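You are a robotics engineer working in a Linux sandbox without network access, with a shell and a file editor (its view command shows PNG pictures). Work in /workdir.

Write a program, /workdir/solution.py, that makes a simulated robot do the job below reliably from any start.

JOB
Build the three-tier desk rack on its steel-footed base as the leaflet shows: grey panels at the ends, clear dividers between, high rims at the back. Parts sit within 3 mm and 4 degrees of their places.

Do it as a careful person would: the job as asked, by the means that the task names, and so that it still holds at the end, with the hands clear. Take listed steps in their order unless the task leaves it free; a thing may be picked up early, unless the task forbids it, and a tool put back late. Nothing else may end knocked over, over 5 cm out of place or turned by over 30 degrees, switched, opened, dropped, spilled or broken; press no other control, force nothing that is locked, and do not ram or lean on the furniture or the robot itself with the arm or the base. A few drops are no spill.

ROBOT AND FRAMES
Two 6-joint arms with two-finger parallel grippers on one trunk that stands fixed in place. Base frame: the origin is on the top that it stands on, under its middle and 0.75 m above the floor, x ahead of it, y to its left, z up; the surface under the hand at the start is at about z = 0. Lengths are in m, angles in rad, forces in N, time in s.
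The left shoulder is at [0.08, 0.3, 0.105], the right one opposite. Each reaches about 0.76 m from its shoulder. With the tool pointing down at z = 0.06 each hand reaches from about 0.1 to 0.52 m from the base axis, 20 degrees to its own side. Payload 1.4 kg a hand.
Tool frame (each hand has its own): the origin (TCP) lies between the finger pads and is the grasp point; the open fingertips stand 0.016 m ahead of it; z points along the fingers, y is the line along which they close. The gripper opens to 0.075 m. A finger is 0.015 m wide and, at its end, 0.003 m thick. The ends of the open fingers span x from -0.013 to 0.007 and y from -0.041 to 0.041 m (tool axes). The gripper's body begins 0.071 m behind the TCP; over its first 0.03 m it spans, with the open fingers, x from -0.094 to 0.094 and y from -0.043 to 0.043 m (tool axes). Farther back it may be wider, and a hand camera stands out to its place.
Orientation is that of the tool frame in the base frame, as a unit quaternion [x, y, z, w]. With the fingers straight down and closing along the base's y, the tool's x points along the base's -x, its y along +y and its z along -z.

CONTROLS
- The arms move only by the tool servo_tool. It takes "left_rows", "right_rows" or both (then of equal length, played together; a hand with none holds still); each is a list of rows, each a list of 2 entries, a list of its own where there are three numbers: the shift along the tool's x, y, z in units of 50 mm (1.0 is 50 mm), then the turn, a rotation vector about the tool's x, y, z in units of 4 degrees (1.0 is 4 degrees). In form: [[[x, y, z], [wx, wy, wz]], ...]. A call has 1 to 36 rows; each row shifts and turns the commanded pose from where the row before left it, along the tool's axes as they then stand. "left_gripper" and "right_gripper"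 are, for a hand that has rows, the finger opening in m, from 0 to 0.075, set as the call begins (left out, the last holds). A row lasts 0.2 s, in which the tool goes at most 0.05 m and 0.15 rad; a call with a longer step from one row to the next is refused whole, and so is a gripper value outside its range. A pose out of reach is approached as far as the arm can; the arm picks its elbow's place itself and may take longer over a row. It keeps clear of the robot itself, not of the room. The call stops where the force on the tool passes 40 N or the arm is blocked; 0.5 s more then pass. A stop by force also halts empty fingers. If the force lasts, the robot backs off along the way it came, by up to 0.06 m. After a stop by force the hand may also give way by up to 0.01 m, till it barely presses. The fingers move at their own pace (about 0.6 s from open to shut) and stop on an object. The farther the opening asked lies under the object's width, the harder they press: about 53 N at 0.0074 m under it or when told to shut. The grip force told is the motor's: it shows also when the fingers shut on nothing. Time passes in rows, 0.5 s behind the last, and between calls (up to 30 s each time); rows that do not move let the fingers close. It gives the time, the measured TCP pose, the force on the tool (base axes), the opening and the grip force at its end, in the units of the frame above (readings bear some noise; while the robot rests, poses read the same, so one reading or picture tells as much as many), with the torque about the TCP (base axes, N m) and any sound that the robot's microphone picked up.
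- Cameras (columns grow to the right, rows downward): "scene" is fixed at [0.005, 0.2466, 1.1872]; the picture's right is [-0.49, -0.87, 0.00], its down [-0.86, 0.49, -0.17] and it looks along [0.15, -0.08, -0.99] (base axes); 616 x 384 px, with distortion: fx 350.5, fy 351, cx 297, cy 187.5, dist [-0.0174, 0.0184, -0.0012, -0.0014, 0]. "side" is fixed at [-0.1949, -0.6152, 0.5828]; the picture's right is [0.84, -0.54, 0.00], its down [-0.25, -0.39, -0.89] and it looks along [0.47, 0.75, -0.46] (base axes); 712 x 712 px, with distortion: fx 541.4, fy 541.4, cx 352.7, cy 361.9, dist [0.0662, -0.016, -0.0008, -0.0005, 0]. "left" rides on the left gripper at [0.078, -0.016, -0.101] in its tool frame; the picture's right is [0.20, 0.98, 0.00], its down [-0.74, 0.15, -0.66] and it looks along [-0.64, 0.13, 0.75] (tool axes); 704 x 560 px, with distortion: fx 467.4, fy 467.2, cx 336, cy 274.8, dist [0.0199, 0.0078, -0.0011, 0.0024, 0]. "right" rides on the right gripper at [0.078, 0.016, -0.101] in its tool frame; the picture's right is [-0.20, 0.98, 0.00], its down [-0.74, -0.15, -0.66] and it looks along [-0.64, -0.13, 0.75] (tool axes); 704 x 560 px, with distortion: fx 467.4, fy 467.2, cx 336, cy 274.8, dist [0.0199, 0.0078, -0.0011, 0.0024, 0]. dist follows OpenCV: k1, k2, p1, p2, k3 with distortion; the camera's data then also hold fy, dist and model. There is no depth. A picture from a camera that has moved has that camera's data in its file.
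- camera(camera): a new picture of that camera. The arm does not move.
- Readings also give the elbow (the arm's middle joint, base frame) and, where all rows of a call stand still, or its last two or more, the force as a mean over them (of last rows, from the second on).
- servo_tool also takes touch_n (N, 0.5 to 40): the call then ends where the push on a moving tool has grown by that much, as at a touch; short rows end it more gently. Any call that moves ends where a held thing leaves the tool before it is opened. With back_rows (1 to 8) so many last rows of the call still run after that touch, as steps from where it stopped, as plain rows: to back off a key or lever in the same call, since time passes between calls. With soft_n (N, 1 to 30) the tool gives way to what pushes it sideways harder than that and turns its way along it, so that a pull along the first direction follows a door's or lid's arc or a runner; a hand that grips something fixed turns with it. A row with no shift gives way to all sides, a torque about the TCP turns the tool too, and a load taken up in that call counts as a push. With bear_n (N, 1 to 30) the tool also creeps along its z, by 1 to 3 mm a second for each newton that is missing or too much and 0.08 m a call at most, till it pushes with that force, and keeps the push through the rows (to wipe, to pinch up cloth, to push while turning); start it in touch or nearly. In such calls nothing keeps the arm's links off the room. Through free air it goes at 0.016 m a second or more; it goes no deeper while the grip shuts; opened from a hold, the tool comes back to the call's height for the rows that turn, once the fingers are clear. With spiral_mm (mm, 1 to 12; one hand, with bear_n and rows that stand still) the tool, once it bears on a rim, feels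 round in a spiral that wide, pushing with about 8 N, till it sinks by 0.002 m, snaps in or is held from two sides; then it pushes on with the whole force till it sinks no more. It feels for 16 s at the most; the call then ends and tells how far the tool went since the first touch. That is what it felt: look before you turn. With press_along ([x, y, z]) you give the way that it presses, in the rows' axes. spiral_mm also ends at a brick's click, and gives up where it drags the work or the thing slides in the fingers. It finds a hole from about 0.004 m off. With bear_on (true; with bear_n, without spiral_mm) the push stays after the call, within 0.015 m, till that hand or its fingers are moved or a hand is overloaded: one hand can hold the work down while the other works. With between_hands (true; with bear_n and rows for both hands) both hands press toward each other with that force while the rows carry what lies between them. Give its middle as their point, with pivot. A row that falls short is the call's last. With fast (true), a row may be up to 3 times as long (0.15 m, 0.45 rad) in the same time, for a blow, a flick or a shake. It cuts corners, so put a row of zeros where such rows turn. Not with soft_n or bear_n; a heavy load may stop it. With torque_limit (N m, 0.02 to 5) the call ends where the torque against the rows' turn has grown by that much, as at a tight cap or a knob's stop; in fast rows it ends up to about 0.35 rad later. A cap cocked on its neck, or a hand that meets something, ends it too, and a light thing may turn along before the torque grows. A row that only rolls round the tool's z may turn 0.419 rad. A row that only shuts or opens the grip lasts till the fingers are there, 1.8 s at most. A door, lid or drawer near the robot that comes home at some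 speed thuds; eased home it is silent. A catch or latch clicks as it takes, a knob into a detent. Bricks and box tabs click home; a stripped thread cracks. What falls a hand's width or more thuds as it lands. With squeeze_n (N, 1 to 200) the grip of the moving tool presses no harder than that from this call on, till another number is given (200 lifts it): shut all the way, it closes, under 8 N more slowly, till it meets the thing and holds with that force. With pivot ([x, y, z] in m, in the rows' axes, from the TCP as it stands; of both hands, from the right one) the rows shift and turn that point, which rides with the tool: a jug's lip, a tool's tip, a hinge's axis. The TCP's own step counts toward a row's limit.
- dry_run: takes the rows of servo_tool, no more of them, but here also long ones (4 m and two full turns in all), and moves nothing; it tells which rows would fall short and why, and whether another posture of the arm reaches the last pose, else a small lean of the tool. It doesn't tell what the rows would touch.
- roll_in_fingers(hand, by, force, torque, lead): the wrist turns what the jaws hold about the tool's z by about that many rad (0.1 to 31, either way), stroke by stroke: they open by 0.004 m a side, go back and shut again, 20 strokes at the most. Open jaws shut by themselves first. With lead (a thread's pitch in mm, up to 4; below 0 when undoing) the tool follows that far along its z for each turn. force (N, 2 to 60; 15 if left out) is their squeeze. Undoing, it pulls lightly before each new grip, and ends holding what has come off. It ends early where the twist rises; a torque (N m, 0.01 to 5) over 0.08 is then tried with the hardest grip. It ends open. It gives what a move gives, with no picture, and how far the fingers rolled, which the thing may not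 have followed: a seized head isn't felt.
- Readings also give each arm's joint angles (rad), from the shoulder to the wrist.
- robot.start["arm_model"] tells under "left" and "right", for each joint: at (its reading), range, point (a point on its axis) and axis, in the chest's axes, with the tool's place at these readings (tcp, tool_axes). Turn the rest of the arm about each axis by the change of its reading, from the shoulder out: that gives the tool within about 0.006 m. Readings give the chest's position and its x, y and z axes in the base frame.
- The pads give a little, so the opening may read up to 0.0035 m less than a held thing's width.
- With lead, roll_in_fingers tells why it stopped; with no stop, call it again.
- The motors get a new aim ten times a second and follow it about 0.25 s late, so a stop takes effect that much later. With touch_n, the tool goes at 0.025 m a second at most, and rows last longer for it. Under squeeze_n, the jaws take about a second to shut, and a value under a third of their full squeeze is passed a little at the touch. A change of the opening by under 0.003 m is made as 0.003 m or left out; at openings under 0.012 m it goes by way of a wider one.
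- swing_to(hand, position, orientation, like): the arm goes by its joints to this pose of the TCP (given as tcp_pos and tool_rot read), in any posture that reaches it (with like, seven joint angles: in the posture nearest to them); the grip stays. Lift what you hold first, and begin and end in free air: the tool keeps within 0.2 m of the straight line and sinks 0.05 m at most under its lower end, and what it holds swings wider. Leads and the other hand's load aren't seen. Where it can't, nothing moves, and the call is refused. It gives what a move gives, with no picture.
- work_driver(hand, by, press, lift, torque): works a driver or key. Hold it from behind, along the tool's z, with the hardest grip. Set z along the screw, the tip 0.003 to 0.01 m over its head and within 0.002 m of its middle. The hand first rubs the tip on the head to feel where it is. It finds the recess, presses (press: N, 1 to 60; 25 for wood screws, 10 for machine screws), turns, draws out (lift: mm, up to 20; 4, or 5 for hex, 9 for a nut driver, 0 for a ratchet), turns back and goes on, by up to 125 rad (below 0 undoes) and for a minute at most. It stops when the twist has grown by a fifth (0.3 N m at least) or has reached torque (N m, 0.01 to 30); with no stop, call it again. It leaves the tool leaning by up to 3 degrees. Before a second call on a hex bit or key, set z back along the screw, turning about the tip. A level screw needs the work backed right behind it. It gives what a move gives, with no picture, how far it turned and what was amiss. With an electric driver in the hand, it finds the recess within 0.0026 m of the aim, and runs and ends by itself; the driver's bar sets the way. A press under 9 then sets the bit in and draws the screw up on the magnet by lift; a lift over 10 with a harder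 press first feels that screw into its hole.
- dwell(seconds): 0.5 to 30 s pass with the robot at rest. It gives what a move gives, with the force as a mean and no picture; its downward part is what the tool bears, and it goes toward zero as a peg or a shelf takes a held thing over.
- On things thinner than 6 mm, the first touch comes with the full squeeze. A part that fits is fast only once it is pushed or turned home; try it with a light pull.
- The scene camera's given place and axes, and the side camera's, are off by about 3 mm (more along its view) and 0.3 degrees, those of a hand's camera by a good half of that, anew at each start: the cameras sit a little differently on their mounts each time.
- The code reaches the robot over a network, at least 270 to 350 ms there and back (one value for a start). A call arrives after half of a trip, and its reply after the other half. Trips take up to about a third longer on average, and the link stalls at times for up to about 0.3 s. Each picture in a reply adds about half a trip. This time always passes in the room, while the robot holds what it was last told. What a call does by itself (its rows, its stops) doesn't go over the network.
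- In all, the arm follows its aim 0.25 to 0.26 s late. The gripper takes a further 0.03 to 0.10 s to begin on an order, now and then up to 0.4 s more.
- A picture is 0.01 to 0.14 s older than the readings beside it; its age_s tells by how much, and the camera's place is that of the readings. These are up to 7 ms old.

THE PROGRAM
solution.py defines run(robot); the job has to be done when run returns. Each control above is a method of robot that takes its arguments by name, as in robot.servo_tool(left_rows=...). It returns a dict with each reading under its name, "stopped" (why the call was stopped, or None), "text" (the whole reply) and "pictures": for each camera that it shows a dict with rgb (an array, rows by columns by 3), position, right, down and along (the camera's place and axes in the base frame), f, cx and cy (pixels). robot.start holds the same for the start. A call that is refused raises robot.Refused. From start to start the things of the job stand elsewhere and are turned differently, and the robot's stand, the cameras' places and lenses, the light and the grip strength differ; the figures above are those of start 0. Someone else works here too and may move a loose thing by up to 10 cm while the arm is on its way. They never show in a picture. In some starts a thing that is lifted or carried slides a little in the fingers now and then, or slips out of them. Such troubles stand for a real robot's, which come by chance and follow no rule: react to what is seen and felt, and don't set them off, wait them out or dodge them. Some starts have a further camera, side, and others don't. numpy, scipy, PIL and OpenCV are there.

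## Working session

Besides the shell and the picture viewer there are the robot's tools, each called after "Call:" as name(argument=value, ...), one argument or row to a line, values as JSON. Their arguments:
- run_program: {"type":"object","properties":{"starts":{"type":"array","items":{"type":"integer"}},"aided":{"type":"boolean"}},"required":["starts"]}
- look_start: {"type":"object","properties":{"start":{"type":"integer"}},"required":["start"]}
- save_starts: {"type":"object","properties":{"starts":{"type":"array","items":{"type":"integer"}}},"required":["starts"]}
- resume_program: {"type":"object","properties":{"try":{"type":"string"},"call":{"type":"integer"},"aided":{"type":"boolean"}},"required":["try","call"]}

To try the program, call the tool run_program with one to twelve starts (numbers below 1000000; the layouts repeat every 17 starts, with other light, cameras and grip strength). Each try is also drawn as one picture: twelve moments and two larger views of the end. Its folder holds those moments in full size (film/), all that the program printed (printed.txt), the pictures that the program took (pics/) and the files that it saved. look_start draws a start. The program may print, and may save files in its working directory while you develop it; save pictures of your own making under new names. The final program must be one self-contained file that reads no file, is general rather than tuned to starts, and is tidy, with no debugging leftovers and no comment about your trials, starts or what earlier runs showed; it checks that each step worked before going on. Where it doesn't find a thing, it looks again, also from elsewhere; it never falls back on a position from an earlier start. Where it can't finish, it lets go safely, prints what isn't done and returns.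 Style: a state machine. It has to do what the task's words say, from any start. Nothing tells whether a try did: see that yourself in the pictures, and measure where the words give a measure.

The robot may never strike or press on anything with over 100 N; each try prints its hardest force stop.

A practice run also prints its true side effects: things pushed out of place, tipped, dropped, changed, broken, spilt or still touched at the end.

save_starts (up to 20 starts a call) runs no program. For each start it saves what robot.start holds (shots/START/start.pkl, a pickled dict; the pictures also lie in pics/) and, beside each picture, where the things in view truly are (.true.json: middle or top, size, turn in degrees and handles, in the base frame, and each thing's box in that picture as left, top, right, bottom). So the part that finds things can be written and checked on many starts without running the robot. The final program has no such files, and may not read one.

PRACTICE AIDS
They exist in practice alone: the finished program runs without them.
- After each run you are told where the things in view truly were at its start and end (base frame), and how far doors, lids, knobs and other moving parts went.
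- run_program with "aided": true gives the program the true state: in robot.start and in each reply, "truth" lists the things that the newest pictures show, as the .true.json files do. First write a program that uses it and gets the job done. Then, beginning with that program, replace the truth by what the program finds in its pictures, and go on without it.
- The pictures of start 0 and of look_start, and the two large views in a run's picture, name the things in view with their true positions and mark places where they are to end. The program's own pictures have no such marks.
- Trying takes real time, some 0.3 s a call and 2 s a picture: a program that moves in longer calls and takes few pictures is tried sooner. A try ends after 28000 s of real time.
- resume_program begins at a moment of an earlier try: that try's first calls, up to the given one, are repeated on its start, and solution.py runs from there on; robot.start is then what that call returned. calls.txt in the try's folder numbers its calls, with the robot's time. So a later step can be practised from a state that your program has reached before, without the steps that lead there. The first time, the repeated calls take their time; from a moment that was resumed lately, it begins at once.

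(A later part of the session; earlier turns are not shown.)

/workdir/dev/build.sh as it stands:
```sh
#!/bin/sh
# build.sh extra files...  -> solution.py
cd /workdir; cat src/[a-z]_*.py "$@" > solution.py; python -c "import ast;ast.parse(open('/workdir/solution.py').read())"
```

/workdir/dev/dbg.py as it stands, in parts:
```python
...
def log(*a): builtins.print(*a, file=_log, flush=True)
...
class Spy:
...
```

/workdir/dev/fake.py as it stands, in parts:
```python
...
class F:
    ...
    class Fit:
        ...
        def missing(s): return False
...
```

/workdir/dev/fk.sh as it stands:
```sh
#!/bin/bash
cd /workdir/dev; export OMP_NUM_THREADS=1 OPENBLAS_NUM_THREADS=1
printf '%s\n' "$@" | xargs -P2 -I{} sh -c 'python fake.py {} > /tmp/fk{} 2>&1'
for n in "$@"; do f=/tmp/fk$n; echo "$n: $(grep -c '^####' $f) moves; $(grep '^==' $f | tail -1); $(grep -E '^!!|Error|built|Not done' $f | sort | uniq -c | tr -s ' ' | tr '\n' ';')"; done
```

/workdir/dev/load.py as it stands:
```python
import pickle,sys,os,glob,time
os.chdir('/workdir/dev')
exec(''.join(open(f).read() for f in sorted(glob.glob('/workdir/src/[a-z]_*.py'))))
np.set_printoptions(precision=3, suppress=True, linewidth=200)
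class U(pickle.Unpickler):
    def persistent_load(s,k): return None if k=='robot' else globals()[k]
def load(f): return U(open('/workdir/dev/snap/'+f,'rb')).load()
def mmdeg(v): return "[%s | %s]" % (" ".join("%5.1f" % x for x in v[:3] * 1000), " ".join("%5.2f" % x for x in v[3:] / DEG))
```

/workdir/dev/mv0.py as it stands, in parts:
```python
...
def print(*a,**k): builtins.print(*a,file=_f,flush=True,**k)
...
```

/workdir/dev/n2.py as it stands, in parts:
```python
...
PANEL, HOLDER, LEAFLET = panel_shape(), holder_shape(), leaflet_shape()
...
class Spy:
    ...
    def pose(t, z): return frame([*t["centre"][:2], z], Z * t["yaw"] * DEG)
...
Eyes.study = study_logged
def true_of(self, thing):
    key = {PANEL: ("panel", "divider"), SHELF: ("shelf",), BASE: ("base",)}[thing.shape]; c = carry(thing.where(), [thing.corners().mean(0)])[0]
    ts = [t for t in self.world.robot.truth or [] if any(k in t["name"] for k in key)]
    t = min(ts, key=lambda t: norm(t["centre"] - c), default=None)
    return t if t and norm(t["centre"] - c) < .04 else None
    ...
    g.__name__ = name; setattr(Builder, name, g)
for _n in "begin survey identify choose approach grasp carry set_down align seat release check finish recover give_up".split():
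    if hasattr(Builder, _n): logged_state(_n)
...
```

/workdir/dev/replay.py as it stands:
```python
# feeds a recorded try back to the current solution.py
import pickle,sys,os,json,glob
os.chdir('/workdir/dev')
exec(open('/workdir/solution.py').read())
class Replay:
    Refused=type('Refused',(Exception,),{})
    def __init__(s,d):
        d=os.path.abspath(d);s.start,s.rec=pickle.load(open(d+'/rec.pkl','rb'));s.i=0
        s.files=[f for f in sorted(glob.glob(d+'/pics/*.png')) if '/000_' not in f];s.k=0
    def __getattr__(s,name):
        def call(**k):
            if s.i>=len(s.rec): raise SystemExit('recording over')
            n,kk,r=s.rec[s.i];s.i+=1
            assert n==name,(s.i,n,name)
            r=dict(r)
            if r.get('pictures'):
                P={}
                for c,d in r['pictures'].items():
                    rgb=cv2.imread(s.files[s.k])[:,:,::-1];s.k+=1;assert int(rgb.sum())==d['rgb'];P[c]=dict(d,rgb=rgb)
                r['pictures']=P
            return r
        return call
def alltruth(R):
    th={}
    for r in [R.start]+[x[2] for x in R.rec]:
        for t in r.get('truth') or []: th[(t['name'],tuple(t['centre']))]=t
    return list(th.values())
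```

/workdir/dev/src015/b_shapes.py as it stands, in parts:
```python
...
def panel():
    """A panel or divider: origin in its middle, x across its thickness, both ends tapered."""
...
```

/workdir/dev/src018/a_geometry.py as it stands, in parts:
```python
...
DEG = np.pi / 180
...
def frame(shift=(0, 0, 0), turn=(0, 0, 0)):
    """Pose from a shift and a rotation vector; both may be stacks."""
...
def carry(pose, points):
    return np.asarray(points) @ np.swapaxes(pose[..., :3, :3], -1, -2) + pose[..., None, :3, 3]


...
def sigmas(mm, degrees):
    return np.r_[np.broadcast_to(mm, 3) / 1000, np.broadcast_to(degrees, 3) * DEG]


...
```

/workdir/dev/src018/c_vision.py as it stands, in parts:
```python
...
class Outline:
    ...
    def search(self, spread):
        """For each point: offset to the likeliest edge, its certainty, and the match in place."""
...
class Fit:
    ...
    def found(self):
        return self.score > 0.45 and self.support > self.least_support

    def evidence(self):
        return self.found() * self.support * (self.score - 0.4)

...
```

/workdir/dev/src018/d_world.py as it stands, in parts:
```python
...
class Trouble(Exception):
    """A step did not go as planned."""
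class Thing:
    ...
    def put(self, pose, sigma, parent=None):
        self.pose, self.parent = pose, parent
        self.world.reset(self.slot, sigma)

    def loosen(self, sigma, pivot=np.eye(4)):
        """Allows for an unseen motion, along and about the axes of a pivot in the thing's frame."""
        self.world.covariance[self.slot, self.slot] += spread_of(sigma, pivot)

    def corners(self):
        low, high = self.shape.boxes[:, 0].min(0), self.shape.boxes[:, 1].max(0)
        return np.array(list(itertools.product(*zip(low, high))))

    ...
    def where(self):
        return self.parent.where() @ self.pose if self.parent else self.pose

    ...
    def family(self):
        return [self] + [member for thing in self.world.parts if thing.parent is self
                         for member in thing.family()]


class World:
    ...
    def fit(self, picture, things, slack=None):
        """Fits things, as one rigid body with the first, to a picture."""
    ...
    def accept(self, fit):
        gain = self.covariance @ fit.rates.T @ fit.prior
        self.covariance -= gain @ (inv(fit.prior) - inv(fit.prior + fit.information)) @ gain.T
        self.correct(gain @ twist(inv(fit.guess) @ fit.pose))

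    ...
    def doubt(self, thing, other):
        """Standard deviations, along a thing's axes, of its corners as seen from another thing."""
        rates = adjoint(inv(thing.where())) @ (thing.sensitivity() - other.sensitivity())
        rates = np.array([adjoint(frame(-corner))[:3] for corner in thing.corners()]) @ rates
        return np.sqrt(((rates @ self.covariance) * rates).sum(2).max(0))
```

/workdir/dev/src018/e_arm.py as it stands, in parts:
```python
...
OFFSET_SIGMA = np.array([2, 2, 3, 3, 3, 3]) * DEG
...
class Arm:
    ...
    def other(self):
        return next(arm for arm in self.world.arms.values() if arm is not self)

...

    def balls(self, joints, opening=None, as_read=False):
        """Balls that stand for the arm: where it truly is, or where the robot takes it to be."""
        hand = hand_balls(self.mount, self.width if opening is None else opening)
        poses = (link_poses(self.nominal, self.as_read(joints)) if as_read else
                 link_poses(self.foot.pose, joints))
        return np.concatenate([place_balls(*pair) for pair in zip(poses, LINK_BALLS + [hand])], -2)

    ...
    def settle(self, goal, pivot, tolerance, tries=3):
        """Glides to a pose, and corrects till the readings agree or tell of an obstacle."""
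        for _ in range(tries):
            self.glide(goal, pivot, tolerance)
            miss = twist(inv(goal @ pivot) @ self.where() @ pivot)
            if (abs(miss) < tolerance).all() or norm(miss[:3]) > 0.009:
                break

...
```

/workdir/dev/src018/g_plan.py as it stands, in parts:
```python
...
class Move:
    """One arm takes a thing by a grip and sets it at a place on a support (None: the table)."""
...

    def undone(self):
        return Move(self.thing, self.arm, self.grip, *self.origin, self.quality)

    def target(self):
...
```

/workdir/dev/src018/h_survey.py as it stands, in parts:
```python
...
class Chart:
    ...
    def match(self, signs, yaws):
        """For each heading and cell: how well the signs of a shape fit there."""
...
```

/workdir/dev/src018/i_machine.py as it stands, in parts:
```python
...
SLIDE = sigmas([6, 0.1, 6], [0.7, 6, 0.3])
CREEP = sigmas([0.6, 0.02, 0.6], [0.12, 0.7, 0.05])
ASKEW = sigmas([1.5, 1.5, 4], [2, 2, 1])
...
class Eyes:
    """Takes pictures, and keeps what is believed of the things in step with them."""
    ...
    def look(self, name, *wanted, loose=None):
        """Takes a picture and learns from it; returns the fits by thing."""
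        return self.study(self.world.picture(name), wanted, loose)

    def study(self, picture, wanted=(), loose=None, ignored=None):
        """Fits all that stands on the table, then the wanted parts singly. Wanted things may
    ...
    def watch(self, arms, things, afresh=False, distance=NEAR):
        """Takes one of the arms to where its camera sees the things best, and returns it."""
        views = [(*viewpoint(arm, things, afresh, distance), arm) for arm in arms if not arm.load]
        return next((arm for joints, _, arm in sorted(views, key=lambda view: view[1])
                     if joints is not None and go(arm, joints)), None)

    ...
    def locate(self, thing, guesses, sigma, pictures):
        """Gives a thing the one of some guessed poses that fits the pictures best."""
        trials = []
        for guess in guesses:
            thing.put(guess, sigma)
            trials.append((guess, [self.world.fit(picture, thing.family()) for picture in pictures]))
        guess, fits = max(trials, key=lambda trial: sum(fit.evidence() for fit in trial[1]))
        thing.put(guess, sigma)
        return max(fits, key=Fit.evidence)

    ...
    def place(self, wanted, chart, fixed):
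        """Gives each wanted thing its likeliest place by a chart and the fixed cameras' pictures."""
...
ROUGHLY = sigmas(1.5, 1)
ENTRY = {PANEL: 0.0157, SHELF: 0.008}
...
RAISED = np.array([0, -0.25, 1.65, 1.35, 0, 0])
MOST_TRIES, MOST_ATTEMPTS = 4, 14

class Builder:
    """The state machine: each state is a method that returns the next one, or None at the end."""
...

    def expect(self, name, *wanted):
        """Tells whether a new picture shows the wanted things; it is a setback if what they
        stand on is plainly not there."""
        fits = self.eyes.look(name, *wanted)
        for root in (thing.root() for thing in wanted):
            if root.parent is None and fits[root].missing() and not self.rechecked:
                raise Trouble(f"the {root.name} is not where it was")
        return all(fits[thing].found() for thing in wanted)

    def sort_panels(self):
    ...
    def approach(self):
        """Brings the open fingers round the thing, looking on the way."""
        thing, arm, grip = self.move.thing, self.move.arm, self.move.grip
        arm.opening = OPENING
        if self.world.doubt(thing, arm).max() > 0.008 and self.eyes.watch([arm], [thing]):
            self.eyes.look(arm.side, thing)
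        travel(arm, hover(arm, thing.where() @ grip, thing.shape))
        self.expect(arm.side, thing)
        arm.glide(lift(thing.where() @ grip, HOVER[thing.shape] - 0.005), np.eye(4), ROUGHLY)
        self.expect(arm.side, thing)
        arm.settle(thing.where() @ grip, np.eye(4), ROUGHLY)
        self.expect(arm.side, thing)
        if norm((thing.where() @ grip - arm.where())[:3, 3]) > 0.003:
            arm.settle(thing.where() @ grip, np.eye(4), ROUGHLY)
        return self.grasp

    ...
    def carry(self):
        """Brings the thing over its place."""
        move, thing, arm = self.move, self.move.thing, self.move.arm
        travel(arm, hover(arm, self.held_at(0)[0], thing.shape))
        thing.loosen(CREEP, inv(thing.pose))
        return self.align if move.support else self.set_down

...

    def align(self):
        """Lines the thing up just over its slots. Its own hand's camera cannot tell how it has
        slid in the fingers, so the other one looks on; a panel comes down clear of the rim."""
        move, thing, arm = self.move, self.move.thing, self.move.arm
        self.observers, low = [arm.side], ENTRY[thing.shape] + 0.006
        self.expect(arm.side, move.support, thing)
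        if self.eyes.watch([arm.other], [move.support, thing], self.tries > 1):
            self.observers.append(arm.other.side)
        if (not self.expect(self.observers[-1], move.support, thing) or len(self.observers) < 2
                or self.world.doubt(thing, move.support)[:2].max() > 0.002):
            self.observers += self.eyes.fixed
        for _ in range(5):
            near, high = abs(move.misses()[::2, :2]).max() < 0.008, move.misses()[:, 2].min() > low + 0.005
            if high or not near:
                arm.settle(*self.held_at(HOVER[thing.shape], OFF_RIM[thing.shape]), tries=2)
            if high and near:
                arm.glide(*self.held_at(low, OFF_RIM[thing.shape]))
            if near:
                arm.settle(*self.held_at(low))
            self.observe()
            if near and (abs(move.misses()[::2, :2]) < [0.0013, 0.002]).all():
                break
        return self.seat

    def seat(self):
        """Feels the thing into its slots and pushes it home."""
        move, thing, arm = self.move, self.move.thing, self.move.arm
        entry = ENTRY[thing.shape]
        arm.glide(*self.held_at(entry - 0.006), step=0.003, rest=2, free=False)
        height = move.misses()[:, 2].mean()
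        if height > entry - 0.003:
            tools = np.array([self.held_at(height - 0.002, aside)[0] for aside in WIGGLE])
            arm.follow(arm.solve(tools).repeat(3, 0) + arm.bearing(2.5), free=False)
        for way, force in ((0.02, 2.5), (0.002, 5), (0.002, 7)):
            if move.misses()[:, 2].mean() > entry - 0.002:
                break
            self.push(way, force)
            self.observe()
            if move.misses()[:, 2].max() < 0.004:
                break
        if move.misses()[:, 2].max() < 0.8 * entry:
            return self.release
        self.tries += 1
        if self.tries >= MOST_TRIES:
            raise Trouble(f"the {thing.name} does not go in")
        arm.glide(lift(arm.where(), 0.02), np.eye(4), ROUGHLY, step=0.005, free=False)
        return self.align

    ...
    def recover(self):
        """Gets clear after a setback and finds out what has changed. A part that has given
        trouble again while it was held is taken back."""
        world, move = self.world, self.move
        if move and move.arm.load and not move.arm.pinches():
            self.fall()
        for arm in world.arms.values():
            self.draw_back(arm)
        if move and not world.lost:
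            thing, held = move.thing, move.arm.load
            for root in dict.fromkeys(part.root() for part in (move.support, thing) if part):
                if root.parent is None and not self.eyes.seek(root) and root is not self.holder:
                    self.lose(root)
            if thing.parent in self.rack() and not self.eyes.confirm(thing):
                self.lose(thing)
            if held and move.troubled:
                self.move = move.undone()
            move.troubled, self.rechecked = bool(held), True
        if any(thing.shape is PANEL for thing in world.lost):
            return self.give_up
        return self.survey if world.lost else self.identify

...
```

```bash
cd /workdir && cat > dev/t55.py <<'EOF'
exec(open('/workdir/dev/load.py').read())
SLIP=sigmas([7,1,7],[2.5,8,2.5])
def A(w,pic,th):
    return w.fit(pic,[th],(sigmas([12,1,12],[3,22,3]),inv(th.pose)))
def Bm(w,pic,th,angles=(-40,-20,0,20,40),depths=(0,.018)):
    last,best=th.pose,None;down=-th.parent.where()[2,:3]
    for a,d in itertools.product(angles,depths):
        th.pose=frame(d*down,a*DEG*Y)@last
        f=w.fit(pic,[th],(SLIP,inv(th.pose)));f.start=th.pose
        if best is None or (f.evidence(),f.support*(f.score-.3))>(best.evidence(),best.support*(best.score-.3)): best=f
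    th.pose=best.start;return best
rng=np.random.default_rng(0)
for f in sys.argv[1:]:
    w,m,pic,truth=load(f);th=m.thing;E=Eyes(w);r=E.study(pic,[m.support,th]);good=th.pose;print(f,th.name,'ref %.2f %.0f/%.0f'%(r[th].score,r[th].support,r[th].expected))
    for k in range(4):
        e=frame(rng.uniform(0,.025)*-th.parent.where()[2,:3],np.array([rng.normal(0,2),rng.choice([-1,1])*rng.uniform(20,45),rng.normal(0,3)])*DEG);out=''
        for g in (A,Bm):
            th.pose=inv(e)@good;t=time.time();fit=g(w,pic,th);got=th.pose@inv(fit.guess)@fit.pose
            out+=' | %s %.2f %3.0f/%3.0f need %3.0f err %4.1f %.1fs'%('Y' if fit.found() else 'n',fit.score,fit.support,fit.expected,fit.least_support,1000*abs(carry(inv(good)@got,th.corners())-th.corners()).max(),time.time()-t)
        print('  ',out)
EOF
export OMP_NUM_THREADS=1 OPENBLAS_NUM_THREADS=1; python dev/t55.py 017_start136/{066,100,132,196}.pkl 017_start143/{066,100,131,189,254}.pkl
```

```text
017_start136/066.pkl grey panel ref 0.65 111/160
    | Y 0.54  92/140 need  75 err  0.5 0.2s | Y 0.66 110/158 need  48 err  0.5 2.6s
    | n 0.33  37/156 need  73 err 141.5 0.3s | Y 0.64 108/160 need  47 err  0.9 2.7s
    | n 0.44  80/163 need  70 err  4.6 0.3s | Y 0.56  95/160 need  47 err  0.5 2.8s
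    | Y 0.49  87/163 need  74 err  4.9 0.3s | Y 0.66 109/160 need  48 err  0.5 3.0s
017_start136/100.pkl grey panel ref 0.83 99/124
    | Y 0.84 101/119 need  96 err  0.3 0.3s | Y 0.84 103/114 need  62 err  0.3 2.6s
    | Y 0.79  99/114 need  90 err  0.3 0.3s | Y 0.84 104/109 need  54 err  0.9 2.4s
    | n 0.19  33/ 94 need  79 err 99.1 0.2s | Y 0.85 100/117 need  61 err  0.4 2.5s
    | n 0.50  63/ 95 need  79 err 12.7 0.2s | Y 0.85 101/117 need  58 err  0.4 2.4s
017_start136/132.pkl clear divider ref 0.57 154/222
    | n 0.42  97/180 need 104 err  3.6 0.4s | Y 0.67 154/232 need  70 err  0.6 3.2s
    | Y 0.68 155/214 need 134 err  0.9 0.4s | Y 0.68 155/232 need  70 err  0.9 2.5s
    | n 0.36  88/195 need 123 err  3.4 0.2s | Y 0.66 153/216 need  68 err  3.9 3.1s
    | Y 0.63 151/163 need 134 err  3.7 0.3s | Y 0.69 156/216 need  69 err  1.1 2.5s
017_start136/196.pkl grey panel ref 0.82 151/177
    | Y 0.75 142/130 need  91 err  1.0 0.3s | Y 0.81 152/171 need  60 err  0.7 1.8s
    | Y 0.81 152/187 need 109 err  1.0 0.2s | Y 0.81 152/175 need  60 err  0.9 3.0s
    | n 0.45  91/162 need 105 err  5.4 0.3s | Y 0.82 152/179 need  60 err  0.9 3.0s
    | Y 0.66 124/124 need  86 err  5.5 0.3s | Y 0.81 152/171 need  60 err  1.0 2.9s
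017_start143/066.pkl clear divider ref 0.54 77/134
    | n 0.36  38/108 need  57 err 40.0 0.3s | Y 0.53  78/109 need  43 err  1.2 2.4s
    | n 0.34  30/112 need  56 err 117.7 0.2s | Y 0.55  78/123 need  42 err  1.2 2.4s
    | n 0.24  26/120 need  58 err 42.7 0.3s | Y 0.54  78/116 need  43 err  1.0 2.6s
    | n 0.34  30/112 need  66 err 91.2 0.3s | Y 0.54  77/128 need  41 err  0.4 2.4s
017_start143/100.pkl grey panel ref 0.91 114/121
    | n 0.87 114/ 79 need 126 err  0.5 0.3s | Y 0.90 113/111 need  61 err  0.2 2.4s
    | n 0.89 114/129 need 139 err  0.4 0.3s | Y 0.91 114/117 need  60 err  0.5 2.6s
    | n 0.77  99/131 need 139 err  4.9 0.3s | Y 0.91 114/119 need  63 err  0.9 2.7s
    | n 0.54  74/129 need 135 err  3.6 0.3s | Y 0.89 114/105 need  62 err  0.3 2.7s
017_start143/131.pkl grey panel ref 0.80 133/160
    | Y 0.80 132/149 need  93 err  0.2 0.4s | Y 0.80 132/162 need  63 err  0.2 3.0s
    | n 0.50  86/160 need 121 err  1.0 0.2s | Y 0.80 133/172 need  65 err  0.1 3.1s
    | Y 0.79 132/178 need 118 err  0.2 0.4s | Y 0.79 133/157 need  62 err  0.2 2.5s
    | Y 0.69 122/160 need 109 err  4.3 0.2s | Y 0.71 121/186 need  65 err  4.2 1.7s
017_start143/189.pkl grey panel ref 0.80 98/117
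    | Y 0.80  99/108 need  88 err  0.9 0.3s | Y 0.81  99/113 need  65 err  0.7 2.8s
    | n 0.80  99/131 need 128 err  0.6 0.3s | Y 0.80  99/127 need  67 err  0.4 2.9s
    | n 0.73  92/ 69 need 105 err  4.8 0.2s | Y 0.76  93/114 need  67 err  5.9 2.4s
    | Y 0.79  98/ 61 need  96 err  1.4 0.3s | Y 0.79  99/ 97 need  65 err  0.4 2.5s
017_start143/254.pkl clear divider ref 0.62 107/166
    | Y 0.62 110/109 need 107 err  1.7 0.3s | Y 0.63 110/139 need  57 err  1.4 2.8s
    | Y 0.61 110/151 need  99 err  1.9 0.3s | Y 0.61 109/167 need  56 err  1.6 3.0s
    | n 0.61 109/102 need 109 err  1.1 0.3s | Y 0.63 109/167 need  57 err  1.2 2.6s
    | Y 0.61 109/104 need 105 err  1.2 0.3s | Y 0.62 109/125 need  55 err  1.4 2.8s
```

```bash
cd /workdir && pkill -f dev/snap.py; cat > dev/doubtstat.py <<'EOF'
import sys,re,collections,numpy as np
D=collections.defaultdict(list)
for f in sys.argv[1:]:
    for l in open(f):
        if l.startswith('#### move'): name=l.split(' by ')[0][10:].split()[-1];arm=l.split(' by ')[1].split()[0]
        if l.startswith('=='): st=l.split()[1];k=0;n=l.split('#')[1].split()[0]
        m=re.search(r'-> (rel|off).*doubt \[(.*?)\]',l)
        if m and st in('approach','align'):
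            k+=1;D[st,name,min(k,3)].append((max(map(float,m[2].split())),f.split('/')[1][:3]+'/'+f.split('/')[1][9:]+'#'+n))
        m=re.match(r'\s+#(\d+) fit (\w+)\s+(.*?)\s+x1 score ([\d.]+)',l)
        if m and st=='align' and k==0 and m[2]==arm and m[3].split()[-1]==name and 'wide' not in l: D['ownscore',name,0].append((-float(m[4]),f.split('/')[1][:3]+'/'+f.split('/')[1][9:]+'#'+n))
for k in sorted(D):
    v=sorted(D[k]);print(k,len(v),'median',v[len(v)//2][0],'top',v[-4:])
EOF
python dev/doubtstat.py runs/01[567]_*/log.txt | cut -c1-190
```

```text
('align', 'divider', 1) 63 median 2.2 top [(2.6, '017/139#62'), (2.6, '017/147#216'), (2.8, '017/147#63'), (4.3, '015/97#80')]
('align', 'divider', 2) 63 median 0.8 top [(2.2, '016/125#123'), (2.2, '016/125#268'), (2.4, '015/65#204'), (2.6, '017/139#62')]
('align', 'divider', 3) 196 median 0.7 top [(2.2, '016/110#256'), (2.2, '016/125#268'), (2.6, '017/139#62'), (3.0, '015/98#110')]
('align', 'panel', 1) 112 median 2.3 top [(8.2, '017/136#223'), (8.2, '017/136#251'), (8.2, '017/136#278'), (8.2, '017/141#62')]
('align', 'panel', 2) 111 median 0.9 top [(8.0, '017/141#67'), (8.2, '017/136#223'), (8.2, '017/136#251'), (8.2, '017/136#278')]
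('align', 'panel', 3) 388 median 0.9 top [(8.3, '017/136#278'), (8.3, '017/136#278'), (8.3, '017/136#278'), (8.3, '017/136#278')]
('align', 'shelf', 1) 53 median 1.5 top [(3.3, '016/112#300'), (3.4, '015/61#307'), (3.5, '015/61#166'), (3.5, '016/112#165')]
('align', 'shelf', 2) 53 median 0.9 top [(1.2, '016/125#330'), (1.2, '017/116#290'), (1.2, '017/138#312'), (1.4, '015/61#166')]
('align', 'shelf', 3) 128 median 0.9 top [(2.7, '016/110#306'), (2.7, '016/125#175'), (3.1, '015/61#307'), (3.1, '016/103#277')]
('approach', 'base', 1) 32 median 1.8 top [(2.0, '016/111#32'), (2.0, '017/148#32'), (2.7, '015/100#33'), (2.7, '017/149#32')]
('approach', 'base', 2) 32 median 1.7 top [(1.9, '017/148#32'), (1.9, '017/149#32'), (2.0, '016/111#32'), (2.0, '017/138#30')]
('approach', 'base', 3) 23 median 1.7 top [(1.9, '017/116#30'), (1.9, '017/148#32'), (1.9, '017/149#32'), (2.0, '016/111#32')]
('approach', 'divider', 1) 54 median 1.2 top [(1.9, '016/103#53'), (1.9, '017/139#48'), (2.0, '016/117#79'), (2.0, '017/147#52')]
('approach', 'divider', 2) 54 median 1.1 top [(1.8, '015/97#53'), (1.8, '016/103#53'), (1.9, '016/117#79'), (1.9, '017/147#52')]
('approach', 'divider', 3) 37 median 1.0 top [(1.7, '016/103#53'), (1.7, '016/134#48'), (1.8, '017/147#52'), (1.9, '016/117#79')]
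('approach', 'panel', 1) 107 median 1.2 top [(1.9, '017/141#50'), (2.0, '015/54#50'), (2.0, '015/55#50'), (2.0, '015/85#77')]
('approach', 'panel', 2) 107 median 1.1 top [(1.8, '017/141#50'), (1.9, '015/55#50'), (1.9, '015/85#77'), (1.9, '016/125#50')]
('approach', 'panel', 3) 74 median 1.0 top [(1.7, '017/136#86'), (1.7, '017/138#83'), (1.7, '017/141#50'), (1.8, '016/125#50')]
('approach', 'shelf', 1) 81 median 1.0 top [(1.4, '015/65#252'), (1.4, '016/112#135'), (1.4, '016/116#156'), (1.7, '016/125#297')]
('approach', 'shelf', 2) 81 median 0.9 top [(1.4, '016/112#135'), (2.3, '015/55#252'), (2.8, '015/96#146'), (2.9, '017/139#150')]
('approach', 'shelf', 3) 55 median 0.8 top [(1.1, '017/148#142'), (1.2, '017/103#191'), (1.3, '016/112#135'), (1.3, '016/116#156')]
('ownscore', 'divider', 0) 63 median -0.62 top [(-0.4, '015/96#218'), (-0.38, '017/147#216'), (-0.37, '017/138#266'), (-0.25, '015/97#80')]
('ownscore', 'panel', 0) 113 median -0.66 top [(-0.45, '017/103#251'), (-0.11, '017/136#278'), (-0.1, '017/136#251'), (-0.08, '017/136#223')]
('ownscore', 'shelf', 0) 70 median -0.78 top [(-0.51, '016/106#166'), (-0.46, '016/125#175'), (-0.34, '017/136#405'), (-0.29, '017/136#166')]
```

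```bash
cd /workdir && python - <<'EOF'
import re
def sub(f,a,b):
    s=open(f).read();assert s.count(a)==1,(f,a,s.count(a));open(f,'w').write(s.replace(a,b))
M='src/i_machine.py'
sub(M,'''CREEP = sigmas(''','''SLIPPED = sigmas([2, 8, 8], [8, 2.5, 2.5])
CREEP = sigmas(''')
sub(M,'''            thing.put(guess, sigma)
            trials''','''            thing.put(guess, sigma, thing.parent)
            trials''')
sub(M,'''        thing.put(guess, sigma)
        return max(fits, key=Fit.evidence)
''','''        thing.put(guess, sigma, thing.parent)
        return max(fits, key=Fit.evidence)

    def regain(self, panel, names):
        """Looks with some cameras for a held panel that may have slipped far in the fingers."""
        last, down = panel.pose, -panel.parent.where()[2, :3]
        pictures = [self.world.picture(name) for name in names]
        for picture in pictures:
            self.study(picture)
        slips = [frame(depth * down, angle * DEG * Y) for depth in (0, 0.018) for angle in range(-40, 41, 20)]
        fit = self.locate(panel, slips @ last, SLIPPED, pictures)
        if fit.found():
            self.world.accept(fit)
        else:
            panel.pose = last
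''')
sub(M,'''        """Tells whether a new picture shows the wanted things; it is a setback if what they
        stand on is plainly not there."""
        fits = self.eyes.look(name, *wanted)
        for root in (thing.root() for thing in wanted):
            if root.parent is None and fits[root].missing() and not self.rechecked:
                raise Trouble(f"the {root.name} is not where it was")
        return all(fits[thing].found() for thing in wanted)
''','''        """Looks with an arm's camera, and returns the fits. If what the first thing stands on is
        plainly not there, that has been moved or, if it was found just now, the arm is off."""
        fits, root = self.eyes.look(arm.side, *wanted), wanted[0].root()
        if fits[root].missing() and not self.rechecked:
            raise Trouble(f"the {root.name} is not where it was")
        if fits[root].missing() and not fits[wanted[0]].found():
            arm.unlearn()
            return self.eyes.look(arm.side, *wanted)
        return fits

    def insist(self, thing, other):
        """Makes sure that a thing's place, as seen from another, is known well enough to go on."""
        if self.world.doubt(thing, other).max() > UNSURE:
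            raise Trouble(f"it is not clear just where the {thing.name} is")
''')
sub(M,'def expect(self, name, *wanted):','def expect(self, arm, *wanted):')
sub(M,'MOST_TRIES, MOST_ATTEMPTS = 4, 14','UNSURE, MOST_TRIES, MOST_ATTEMPTS = 0.0045, 4, 14')
s=open(M).read().replace('self.expect(arm.side, thing)','self.expect(arm, thing)');open(M,'w').write(s)
sub(M,'''        self.expect(arm, thing)
        arm.settle(thing.where() @ grip, np.eye(4), ROUGHLY)
        self.expect''','''        self.expect(arm, thing)
        self.insist(thing, arm)
        arm.settle(thing.where() @ grip, np.eye(4), ROUGHLY)
        self.expect''')
sub(M,'return self.align if move.support else self.set_down','return self.sight if move.support else self.set_down')
a=open(M).read();i=a.index('    def align(self):');j=a.index('        for _ in range(5):\n            near, high')
open(M,'w').write(a[:i]+'''    def sight(self):
        """Finds out how the thing hangs over its place. Its own hand's camera cannot well tell
        how it has slid in the fingers, so the other one looks on, and at need the fixed ones."""
        thing, support, arm = self.move.thing, self.move.support, self.move.arm
        self.observers, helped = [arm.side], False
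        if self.expect(arm, support, thing)[thing].score < 0.2:
            thing.loosen(SLIDE, inv(thing.pose))
        if self.eyes.watch([arm.other], [support, thing], self.tries > 1):
            self.observers.append(arm.other.side)
            fits = self.expect(arm.other, support, thing)
            helped = fits[support].found() and fits[thing].found()
        if not helped or self.world.doubt(thing, support)[:2].max() > 0.002:
            self.observers += self.eyes.fixed
        if thing.shape is PANEL and self.world.doubt(thing, arm).max() > UNSURE:
            self.eyes.regain(thing, self.observers[1:])
        self.insist(thing, support)
        return self.align

    def align(self):
        """Lines the thing up just over its slots; a panel comes down clear of the rim."""
        move, thing, arm = self.move, self.move.thing, self.move.arm
        low = ENTRY[thing.shape] + 0.006
'''+a[j:])
sub(M,'''step=0.005, free=False)
        return self.align''','''step=0.005, free=False)
        return self.sight''')
sub(M,'''            if held and move.troubled:
                self.move = move.undone()
            move.troubled, self.rechecked = bool(held), True
''','''            if held and move.troubled:
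                move.turn_back()
            move.troubled, self.rechecked = bool(held) and not move.troubled, True
''')
sub('src/g_plan.py','''    def undone(self):
        return Move(self.thing, self.arm, self.grip, *self.origin, self.quality)
''','''    def turn_back(self):
        (self.place, self.support), self.origin = self.origin, (self.place, self.support)
''')
sub('src/e_arm.py','''    def balls(self, joints, opening=None''','''    def unlearn(self):
        """Doubts again what has been learnt of the joints' offsets."""
        offsets = slice(self.slot.start, self.slot.start + 6)
        self.world.covariance[offsets, offsets] += np.diag(OFFSET_SIGMA / 2) ** 2

    def balls(self, joints, opening=None''')
sub('dev/dbg.py','def true_of(self, thing):\n','def true_of(self, thing):\n    if thing.shape is HOLDER: return None\n')
sub('dev/dbg.py','set_down align seat','set_down sight align seat')
EOF
cat dev/fake.py | cut -c1-220
```

```text
# kinematic stand-in for the robot: catches Python errors and planning failures without the simulator
import pickle,sys,os,json,glob
os.chdir('/workdir/dev')
exec(open('/workdir/solution.py').read())
class F:
    Refused=type('Refused',(Exception,),{})
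    def __init__(s,n):
        s.start=pickle.load(open(f'/workdir/shots/{n}/start.pkl','rb'));th={}
        for f in glob.glob(f'/workdir/shots/{n}/pics/*.true.json'):
            for t in json.load(open(f))['things']: th[(t['name'],tuple(t['centre']))]=t
        s.start['truth']=list(th.values());s.r=dict(s.start,text='time_s');s.rows=0
        s.T={h:frame(s.start[h+'_tcp_pos'],Rotation.from_quat(s.start[h+'_tool_rot']).as_rotvec()) for h in SIDES}
        s.m={h:inv(s.T[h])@camera_pose(s.start['pictures'][h]) for h in SIDES};s.q={h:solve_joints(ROOTS[h],s.T[h]) for h in SIDES}
    def step(s,h):
        c=solve_joints(ROOTS[h],s.T[h]);assert np.minimum(c-LOW,HIGH-c).min()>0,c
        P=PLAY+.18*abs(weight_torques(ROOTS[h],c,LINK_MASSES))/STIFFNESS;s.q[h]=np.clip(s.q[h],c-P,c+P);q=s.q[h]*READ_SIGN[h];s.r[h+'_joint angles']=[q[0],q[1],0,q[2],q[3],q[4]+np.pi/2,q[5]]
    def servo_tool(s,**k):
        for h in SIDES:
            for a,b in k.get(h+'_rows',[]):
                assert norm(a)<=1 and norm(b)*4*DEG<=.15
                s.T[h]=s.T[h]@frame(np.array(a)*.05,np.array(b)*4*DEG);s.step(h);s.rows+=1;s.r['time_s']+=.2
            if h+'_gripper' in k: s.r[h+'_width']=max(k[h+'_gripper'],.0057)
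        s.r['time_s']+=1;return dict(s.r)
    def swing_to(s,hand,position,orientation): s.T[hand]=frame(position,Rotation.from_quat(orientation).as_rotvec());s.step(hand);return dict(s.r)
    def dry_run(s,**k): return dict(text='time_s',stopped=None)
    def camera(s,camera):
        d=dict(s.start['pictures'][camera]);d['rgb']=d['rgb']*0
        if camera in SIDES: T=tool_pose(ROOTS[camera],s.q[camera])@s.m[camera];d.update(position=T[:3,3],right=T[:3,0],down=T[:3,1],along=T[:3,2])
        return dict(pictures={camera:d},text='time_s',stopped=None)
if __name__=='__main__':
    draw=lambda *a:None
    class Fit:
        def __init__(s,picture,parts,guess,covariance,screens,rng):
            o=Outline(picture,parts,guess,screens);J=o.jacobian();s.pose=s.guess=guess;s.prior=inv(covariance);s.expected=o.weight.sum();s.least_support=20;s.support=.8*s.expected;s.score=.8*(s.expected>8);s.information=
        def found(s): return s.support>20
        def missing(s): return False
        def evidence(s): return s.support
    def chart(self,wanted,*a):
        w=World(self.world.robot);base,shelves,holder,panels=from_truth(w,w.robot.start['truth']);self.world.lost=[];b=B[0]
        for t,u in zip(b.trays+[b.holder,b.leaflet],[base]+shelves+[holder,w.parts[3]]): t.put(u.pose,CHARTED)
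    Eyes.place=chart;Chart.add=lambda *a:0;Eyes.face=lambda *a:1
    def values_on(picture,image,thing,points):
        i=thing.world.parts.index(thing);return [float(i in (0,6,9))]*40
    run(F(sys.argv[1]))Traceback (most recent call last):
  File "<stdin>", line 105, in <module>
  File "<stdin>", line 3, in sub
AssertionError: ('dev/dbg.py', 'def true_of(self, thing):\n', 0)
```

```bash
cd /workdir && grep -ln "def true_of" dev/dbg*.py; grep -n "def true_of\|set_down align" dev/dbg.py dev/dbg2.py | cut -c1-150; python - <<'EOF'
import glob
for f in ('dev/dbg.py','dev/dbg2.py'):
    s=open(f).read()
    s=s.replace('def true_of(self, thing):\n','def true_of(self, thing):\n    if thing.shape is HOLDER: return None\n').replace('set_down align seat','set_down sight align seat')
    open(f,'w').write(s)
EOF
dev/build.sh dev/dbg.py dev/dbg2.py && dev/fk.sh 0 3
```

```text
dev/dbg2.py
dev/dbg2.py:13:def true_of(self, thing):
dev/dbg2.py:18:def true_off(self):
dev/dbg2.py:38:for _n in "begin survey identify choose approach grasp carry set_down align seat release check finish recover give_up".split():
0: 10 moves; == finish  #290 t563 real 128;  1 The rack is built.;
3: 9 moves; == finish  #265 t481 real 90;  1 The rack is built.;
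```

```bash
cd /workdir; ls shots | tr '\n' ' '; python - <<'EOF'
import json,glob,pickle
for n in (0,17,34,136,5,141,14,15,16,1):
    th={}
    for f in glob.glob(f'/workdir/shots/{n}/pics/*.true.json'):
        for t in json.load(open(f))['things']: th[t['name']]=t['centre']
    if th: print(n,[(k,v) for k,v in th.items() if 'base' in k])
for n in (136,141):
    s,r=pickle.load(open(f'runs/017_start{n}/rec.pkl','rb'));print(n,[(t['name'],t['centre']) for t in s['truth'] if 'base' in t['name']],s['left_tcp_pos'])
EOF
head -5 runs/017_start136/calls.txt | cut -c1-200; head -c 600 runs/017_start136/printed.txt
```

```text
0 1 10 11 12 13 14 15 16 2 3 4 5 6 7 8 9 0 [('rack base', [0.241, 0.207, 0.029])]
5 [('rack base', [0.25, 0.034, 0.029])]
14 [('rack base', [0.331, -0.135, 0.029])]
15 [('rack base', [0.288, 0.197, 0.029])]
16 [('rack base', [0.346, 0.317, 0.029])]
1 [('rack base', [0.213, 0.114, 0.029])]
136 [('rack base', [0.241, 0.207, 0.029])] [0.3982, 0.294, 0.111]
141 [('rack base', [0.25, 0.034, 0.029])] [0.3975, 0.2943, 0.1144]
1 1.1 s swing_to
2 3.8 s servo_tool
3 5.0 s swing_to
4 7.7 s servo_tool
5 14.3 s servo_tool
Setback in release: the right arm stopped: out of reach
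Setback in grasp: the shelf has left the fingers
The rack is built.
```

```bash
cd /workdir && cat > dev/inject.py <<'EOF'
# development only: provoked setbacks, keyed by layout
LAY = [None]; COUNT = {}
_spy_init = Spy.__init__
def _keyed(s, robot):
    _spy_init(s, robot)
    c = [t["centre"][:2] for t in s.truth or [] if "base" in t["name"]]
    LAY[0] = {(0.241, 0.207): 0, (0.25, 0.034): 5, (0.331, -0.135): 14, (0.288, 0.197): 15, (0.346, 0.317): 16, (0.213, 0.114): 1}.get(tuple(c[0]) if c else None)
    log("layout", LAY[0])
    if LAY[0] in (0, 5, 15): s.start = dict(s.start, pictures={k: v for k, v in s.start["pictures"].items() if k != "side"})
Spy.__init__ = _keyed
_sight = Builder.sight
def sight(self):
    m = self.move; n = len(self.base.family()); k = COUNT[n] = COUNT.get(n, 0) + 1
    if LAY[0] == 14 and n in (1, 4) and k <= 2 or LAY[0] == 16 and n == 2 or LAY[0] == 1 and n == 4:
        log("!! INJECTED"); raise Trouble("provoked")
    if LAY[0] == 15 and n in (2, 5, 6, 7) and k == 1:
        log("!! INJECTED slip"); m.thing.pose = frame(0.012 * m.arm.where()[2, :3], (35 if n % 2 else -30) * DEG * Y) @ m.thing.pose
        if n == 6: m.thing.loosen(SLIDE, inv(m.thing.pose))
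    if LAY[0] == 1 and n == 2 and k == 1:
        log("!! INJECTED offsets"); m.arm.errors[:6] += np.array([2, -1, 1, 1, 2, 0]) * DEG
    return _sight(self)
Builder.sight = sight
EOF
dev/build.sh dev/dbg.py dev/dbg2.py dev/inject.py; tail -3 dev/dbg2.py; dev/fk.sh 14 16
```

```text
    try: Builder(spy).work()
    finally: spy.dump(); log("real", time.time() - _t0, "rss", resource.getrusage(0).ru_maxrss // 1024)
MOST_ATTEMPTS = 8
14: 2 moves; == give_up  #88 t169 real 97;  2 !! INJECTED; 1 !! TROUBLE the right arm cannot reach; 1 Not done; not in place: shelf, shelf, grey panel, clear divider, grey panel, grey panel, clear divider, grey panel;
16: 3 moves; == give_up  #113 t244 real 99;  6 !! INJECTED; 1 Not done; not in place: shelf, shelf, grey panel, clear divider, grey panel, clear divider, grey panel;
```

```bash
cd /workdir && grep -v " fit \|viewpoint" /tmp/fk14 | sed -n '/INJECTED/,$p' | cut -c1-170 | head -70; echo ....; grep  "^==\|^!!\|^####\|Setback" /tmp/fk16 | sed -n '/INJECTED/,$p' | cut -c1-100 | tr '\n' ';' | sed 's/ t[0-9]* real [0-9]*//g'
```

```text
!! INJECTED
Setback in sight: provoked
== recover  #59 t130 real 86
   #60 t134 l n11 at [0.3944 0.1085 0.1791] miss [  0.1   0.0   0.1 |  0.00 -0.02  0.01] dq [0 0 0 0 0 0] F [0.5, -0.2, 0.4] w 0.0750
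== identify  #63 t134 real 88
   shades [('base', 1.0, 40), ('shelf', 0.0, 40), ('shelf', 0.0, 40), ('holde', 0.0, 0), ('grey ', 0.0, 2), ('clear', 1.0, 2), ('grey ', 0.0, 2), ('grey ', 0.0, 2), ('cle
   found base [ 0.4696 -0.0378  0.008 ] 163.3
   found shelf [ 0.188  0.098 -0.   ] -88.0
   found shelf [ 0.399  0.223 -0.   ] -83.0
   found holder [ 0.293 -0.475 -0.   ] -90.0
   found leaflet [ 0.562 -0.493 -0.   ] -97.0
== choose  #63 t134 real 88
== carry  #63 t134 real 88
!! TROUBLE the right arm cannot reach
Setback in carry: the right arm cannot reach
== recover  #63 t134 real 88
== identify  #66 t134 real 90
   shades [('base', 1.0, 40), ('shelf', 0.0, 40), ('shelf', 0.0, 40), ('holde', 0.0, 0), ('grey ', 0.0, 2), ('clear', 1.0, 2), ('grey ', 0.0, 2), ('grey ', 0.0, 2), ('cle
   found base [ 0.4696 -0.0378  0.008 ] 163.3
   found shelf [ 0.188  0.098 -0.   ] -88.0
   found shelf [ 0.399  0.223 -0.   ] -83.0
   found holder [ 0.293 -0.475 -0.   ] -90.0
   found leaflet [ 0.562 -0.493 -0.   ] -97.0
== choose  #66 t134 real 90
== carry  #66 t134 real 90
   route right <lambda> (0.12, 0.4, 0.025) corners None gaps [32. 36.] goal [-1.12  0.07  1.71  1.01  0.62  1.01] 1.9s
   route right <lambda> (0.2, 0.8, 0.025) corners 4 gaps [32. 36.] goal [-1.12  0.07  1.71  1.01  0.62  1.01] 1.0s
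   #68 t144 r n33 at [ 0.2694 -0.5862  0.1507] miss [ -1.4  -1.2  -0.5 | -0.30  0.51 -0.24] dq [  0   0  -1  -1 -11  -1] F [-0.2, -0.3, -0.2] w 0.0057
!! INJECTED
Setback in sight: provoked
== recover  #68 t144 real 93
   #69 t148 l n10 at [ 0.4183 -0.1987  0.1402] miss [ -0.0  -0.0   0.1 | -0.01 -0.01 -0.00] dq [0 0 0 0 0 0] F [0.5, -0.2, 0.4] w 0.0750
== identify  #72 t148 real 95
   shades [('base', 1.0, 40), ('shelf', 0.0, 40), ('shelf', 0.0, 40), ('holde', 0.0, 0), ('grey ', 0.0, 2), ('clear', 1.0, 2), ('grey ', 0.0, 2), ('grey ', 0.0, 2), ('cle
   found base [ 0.4696 -0.0378  0.008 ] 163.3
   found shelf [ 0.188  0.098 -0.   ] -88.0
   found shelf [ 0.399  0.223 -0.   ] -83.0
   found holder [ 0.343 -0.389 -0.   ] -90.0
   found leaflet [ 0.562 -0.493 -0.   ] -97.0
== choose  #72 t148 real 95
== carry  #72 t148 real 95
   #73 t151 r n7 at [ 0.3205 -0.4995  0.1524] miss [ -0.2  -0.5   1.2 | -0.33 -0.09 -0.06] dq [ 0 -4  0 -1 -3  1] F [-0.2, -0.3, -0.2] w 0.0057
== sight  #73 t151 real 95
   -> off [  0.7  -0.2  71.2 |  0.09 -0.33 -0.06] doubt [1.1 2.4 2.8] in hand [ -0.1  -0.0   0.4 |  0.00 -0.04 -0.00] true None
   -> off [  0.7  -0.2  71.2 |  0.09 -0.33 -0.06] doubt [1.1 1.1 1.1] in hand [ -0.1  -0.0   0.4 |  0.00 -0.04 -0.00] true None
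== align  #75 t151 real 96
   #76 t153 r n4 at [ 0.3175 -0.4983  0.1274] miss [  0.0  -0.1  -0.0 |  0.00  0.01 -0.04] dq [ 0  0  0  0  0 -1] F [-0.2, -0.3, -0.2] w 0.0057
   #77 t155 r n4 at [ 0.3175 -0.4983  0.1026] miss [  0.1  -0.1  -0.5 |  0.06  0.05  0.00] dq [0 2 0 0 0 0] F [-0.2, -0.3, -0.2] w 0.0057
   #78 t156 r n2 at [ 0.3209 -0.4983  0.1029] miss [  0.1  -0.1   0.1 | -0.03 -0.02  0.01] dq [0 0 0 0 0 0] F [-0.2, -0.3, -0.2] w 0.0057
   -> off [ -0.4   0.1  21.7 | -0.07 -0.55 -0.11] doubt [0.9 1.2 1.2] in hand [ -0.1  -0.0   0.4 |  0.00 -0.04 -0.00] true None
   -> off [ -0.4   0.1  21.7 | -0.07 -0.55 -0.11] doubt [0.9 0.9 0.9] in hand [ -0.1  -0.0   0.4 |  0.00 -0.04 -0.00] true None
== seat  #80 t156 real 97
   #81 t159 r n5 at [ 0.3211 -0.4986  0.0909] miss [  0.0  -0.0  -0.1 |  0.01  0.01 -0.00] dq [0 0 0 0 0 0] F [-0.2, -0.3, -0.2] w 0.0057
   #82 t162 r n8 at [ 0.3149 -0.4961  0.0727] miss [ -0.0   0.1  -0.2 |  0.02  0.04  0.00] dq [0 0 0 0 0 0] F [-0.2, -0.3, -0.2] w 0.0057
   -> off [ -3.1  -6.7  -9.2 | -1.90  0.93 -0.51] doubt [0.8 1.4 1.4] in hand [ -0.1  -0.0   0.4 |  0.00 -0.04 -0.00] true None
   -> off [ -3.1  -6.7  -9.2 | -1.90  0.93 -0.51] doubt [0.8 1.  1. ] in hand [ -0.1  -0.0   0.4 |  0.00 -0.04 -0.00] true None
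== release  #84 t162 real 97
   #87 t169 r n13 at [ 0.3143 -0.4954  0.1408] miss [ -0.7   0.7  -1.9 |  0.31  0.29  0.00] dq [0 3 3 2 0 0] F [-0.2, -0.3, -0.2] w 0.0280
== check  #87 t169 real 97
   -> off [  0.0   0.0  -0.0 | -0.00 -0.00 -0.00] doubt [0.7 0.8 0.9] in hand  true None
== choose  #88 t169 real 97
== give_up  #88 t169 real 97
   #90 t179 l n17 at [0.285  0.2902 0.3322] miss [  0.1   0.0  -0.1 | -0.00  0.02  0.00] dq [0 0 0 0 0 0] F [0.5, -0.2, 0.4] w 0.0750
   #91 t184 r n12 at [ 0.2852 -0.2908  0.3304] miss [  0.3  -0.6  -1.9 | -0.01  0.42 -0.11] dq [ 0  2  3  2 -3  0] F [-0.2, -0.3, -0.2] w 0.0280
Not done; not in place: shelf, shelf, grey panel, clear divider, grey panel, grey panel, clear divider, grey panel
real 97.15617990493774 rss 231
....
!! INJECTED;Setback in sight: provoked;== recover  #87;== identify  #92;== choose  #92;== carry  #92;!! INJECTED;Setback in sight: provoked;== recover  #93;== identify  #96;== choose  #96;== carry  #96;!! INJECTED;Setback in sight: provoked;== recover  #99;== identify  #103;== choose  #103;== carry  #103;!! INJECTED;Setback in sight: provoked;== recover  #104;== identify  #107;== choose  #107;== carry  #107;!! INJECTED;Setback in sight: provoked;== recover  #108;== identify  #112;== choose  #112;== carry  #112;!! INJECTED;Setback in sight: provoked;== give_up  #113;
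```

```bash
cd /workdir && sed -i 's/^MOST_ATTEMPTS = 8/MOST_ATTEMPTS = 10/' dev/dbg2.py && dev/build.sh dev/dbg.py dev/dbg2.py dev/inject.py
```

```text
(no output)
```

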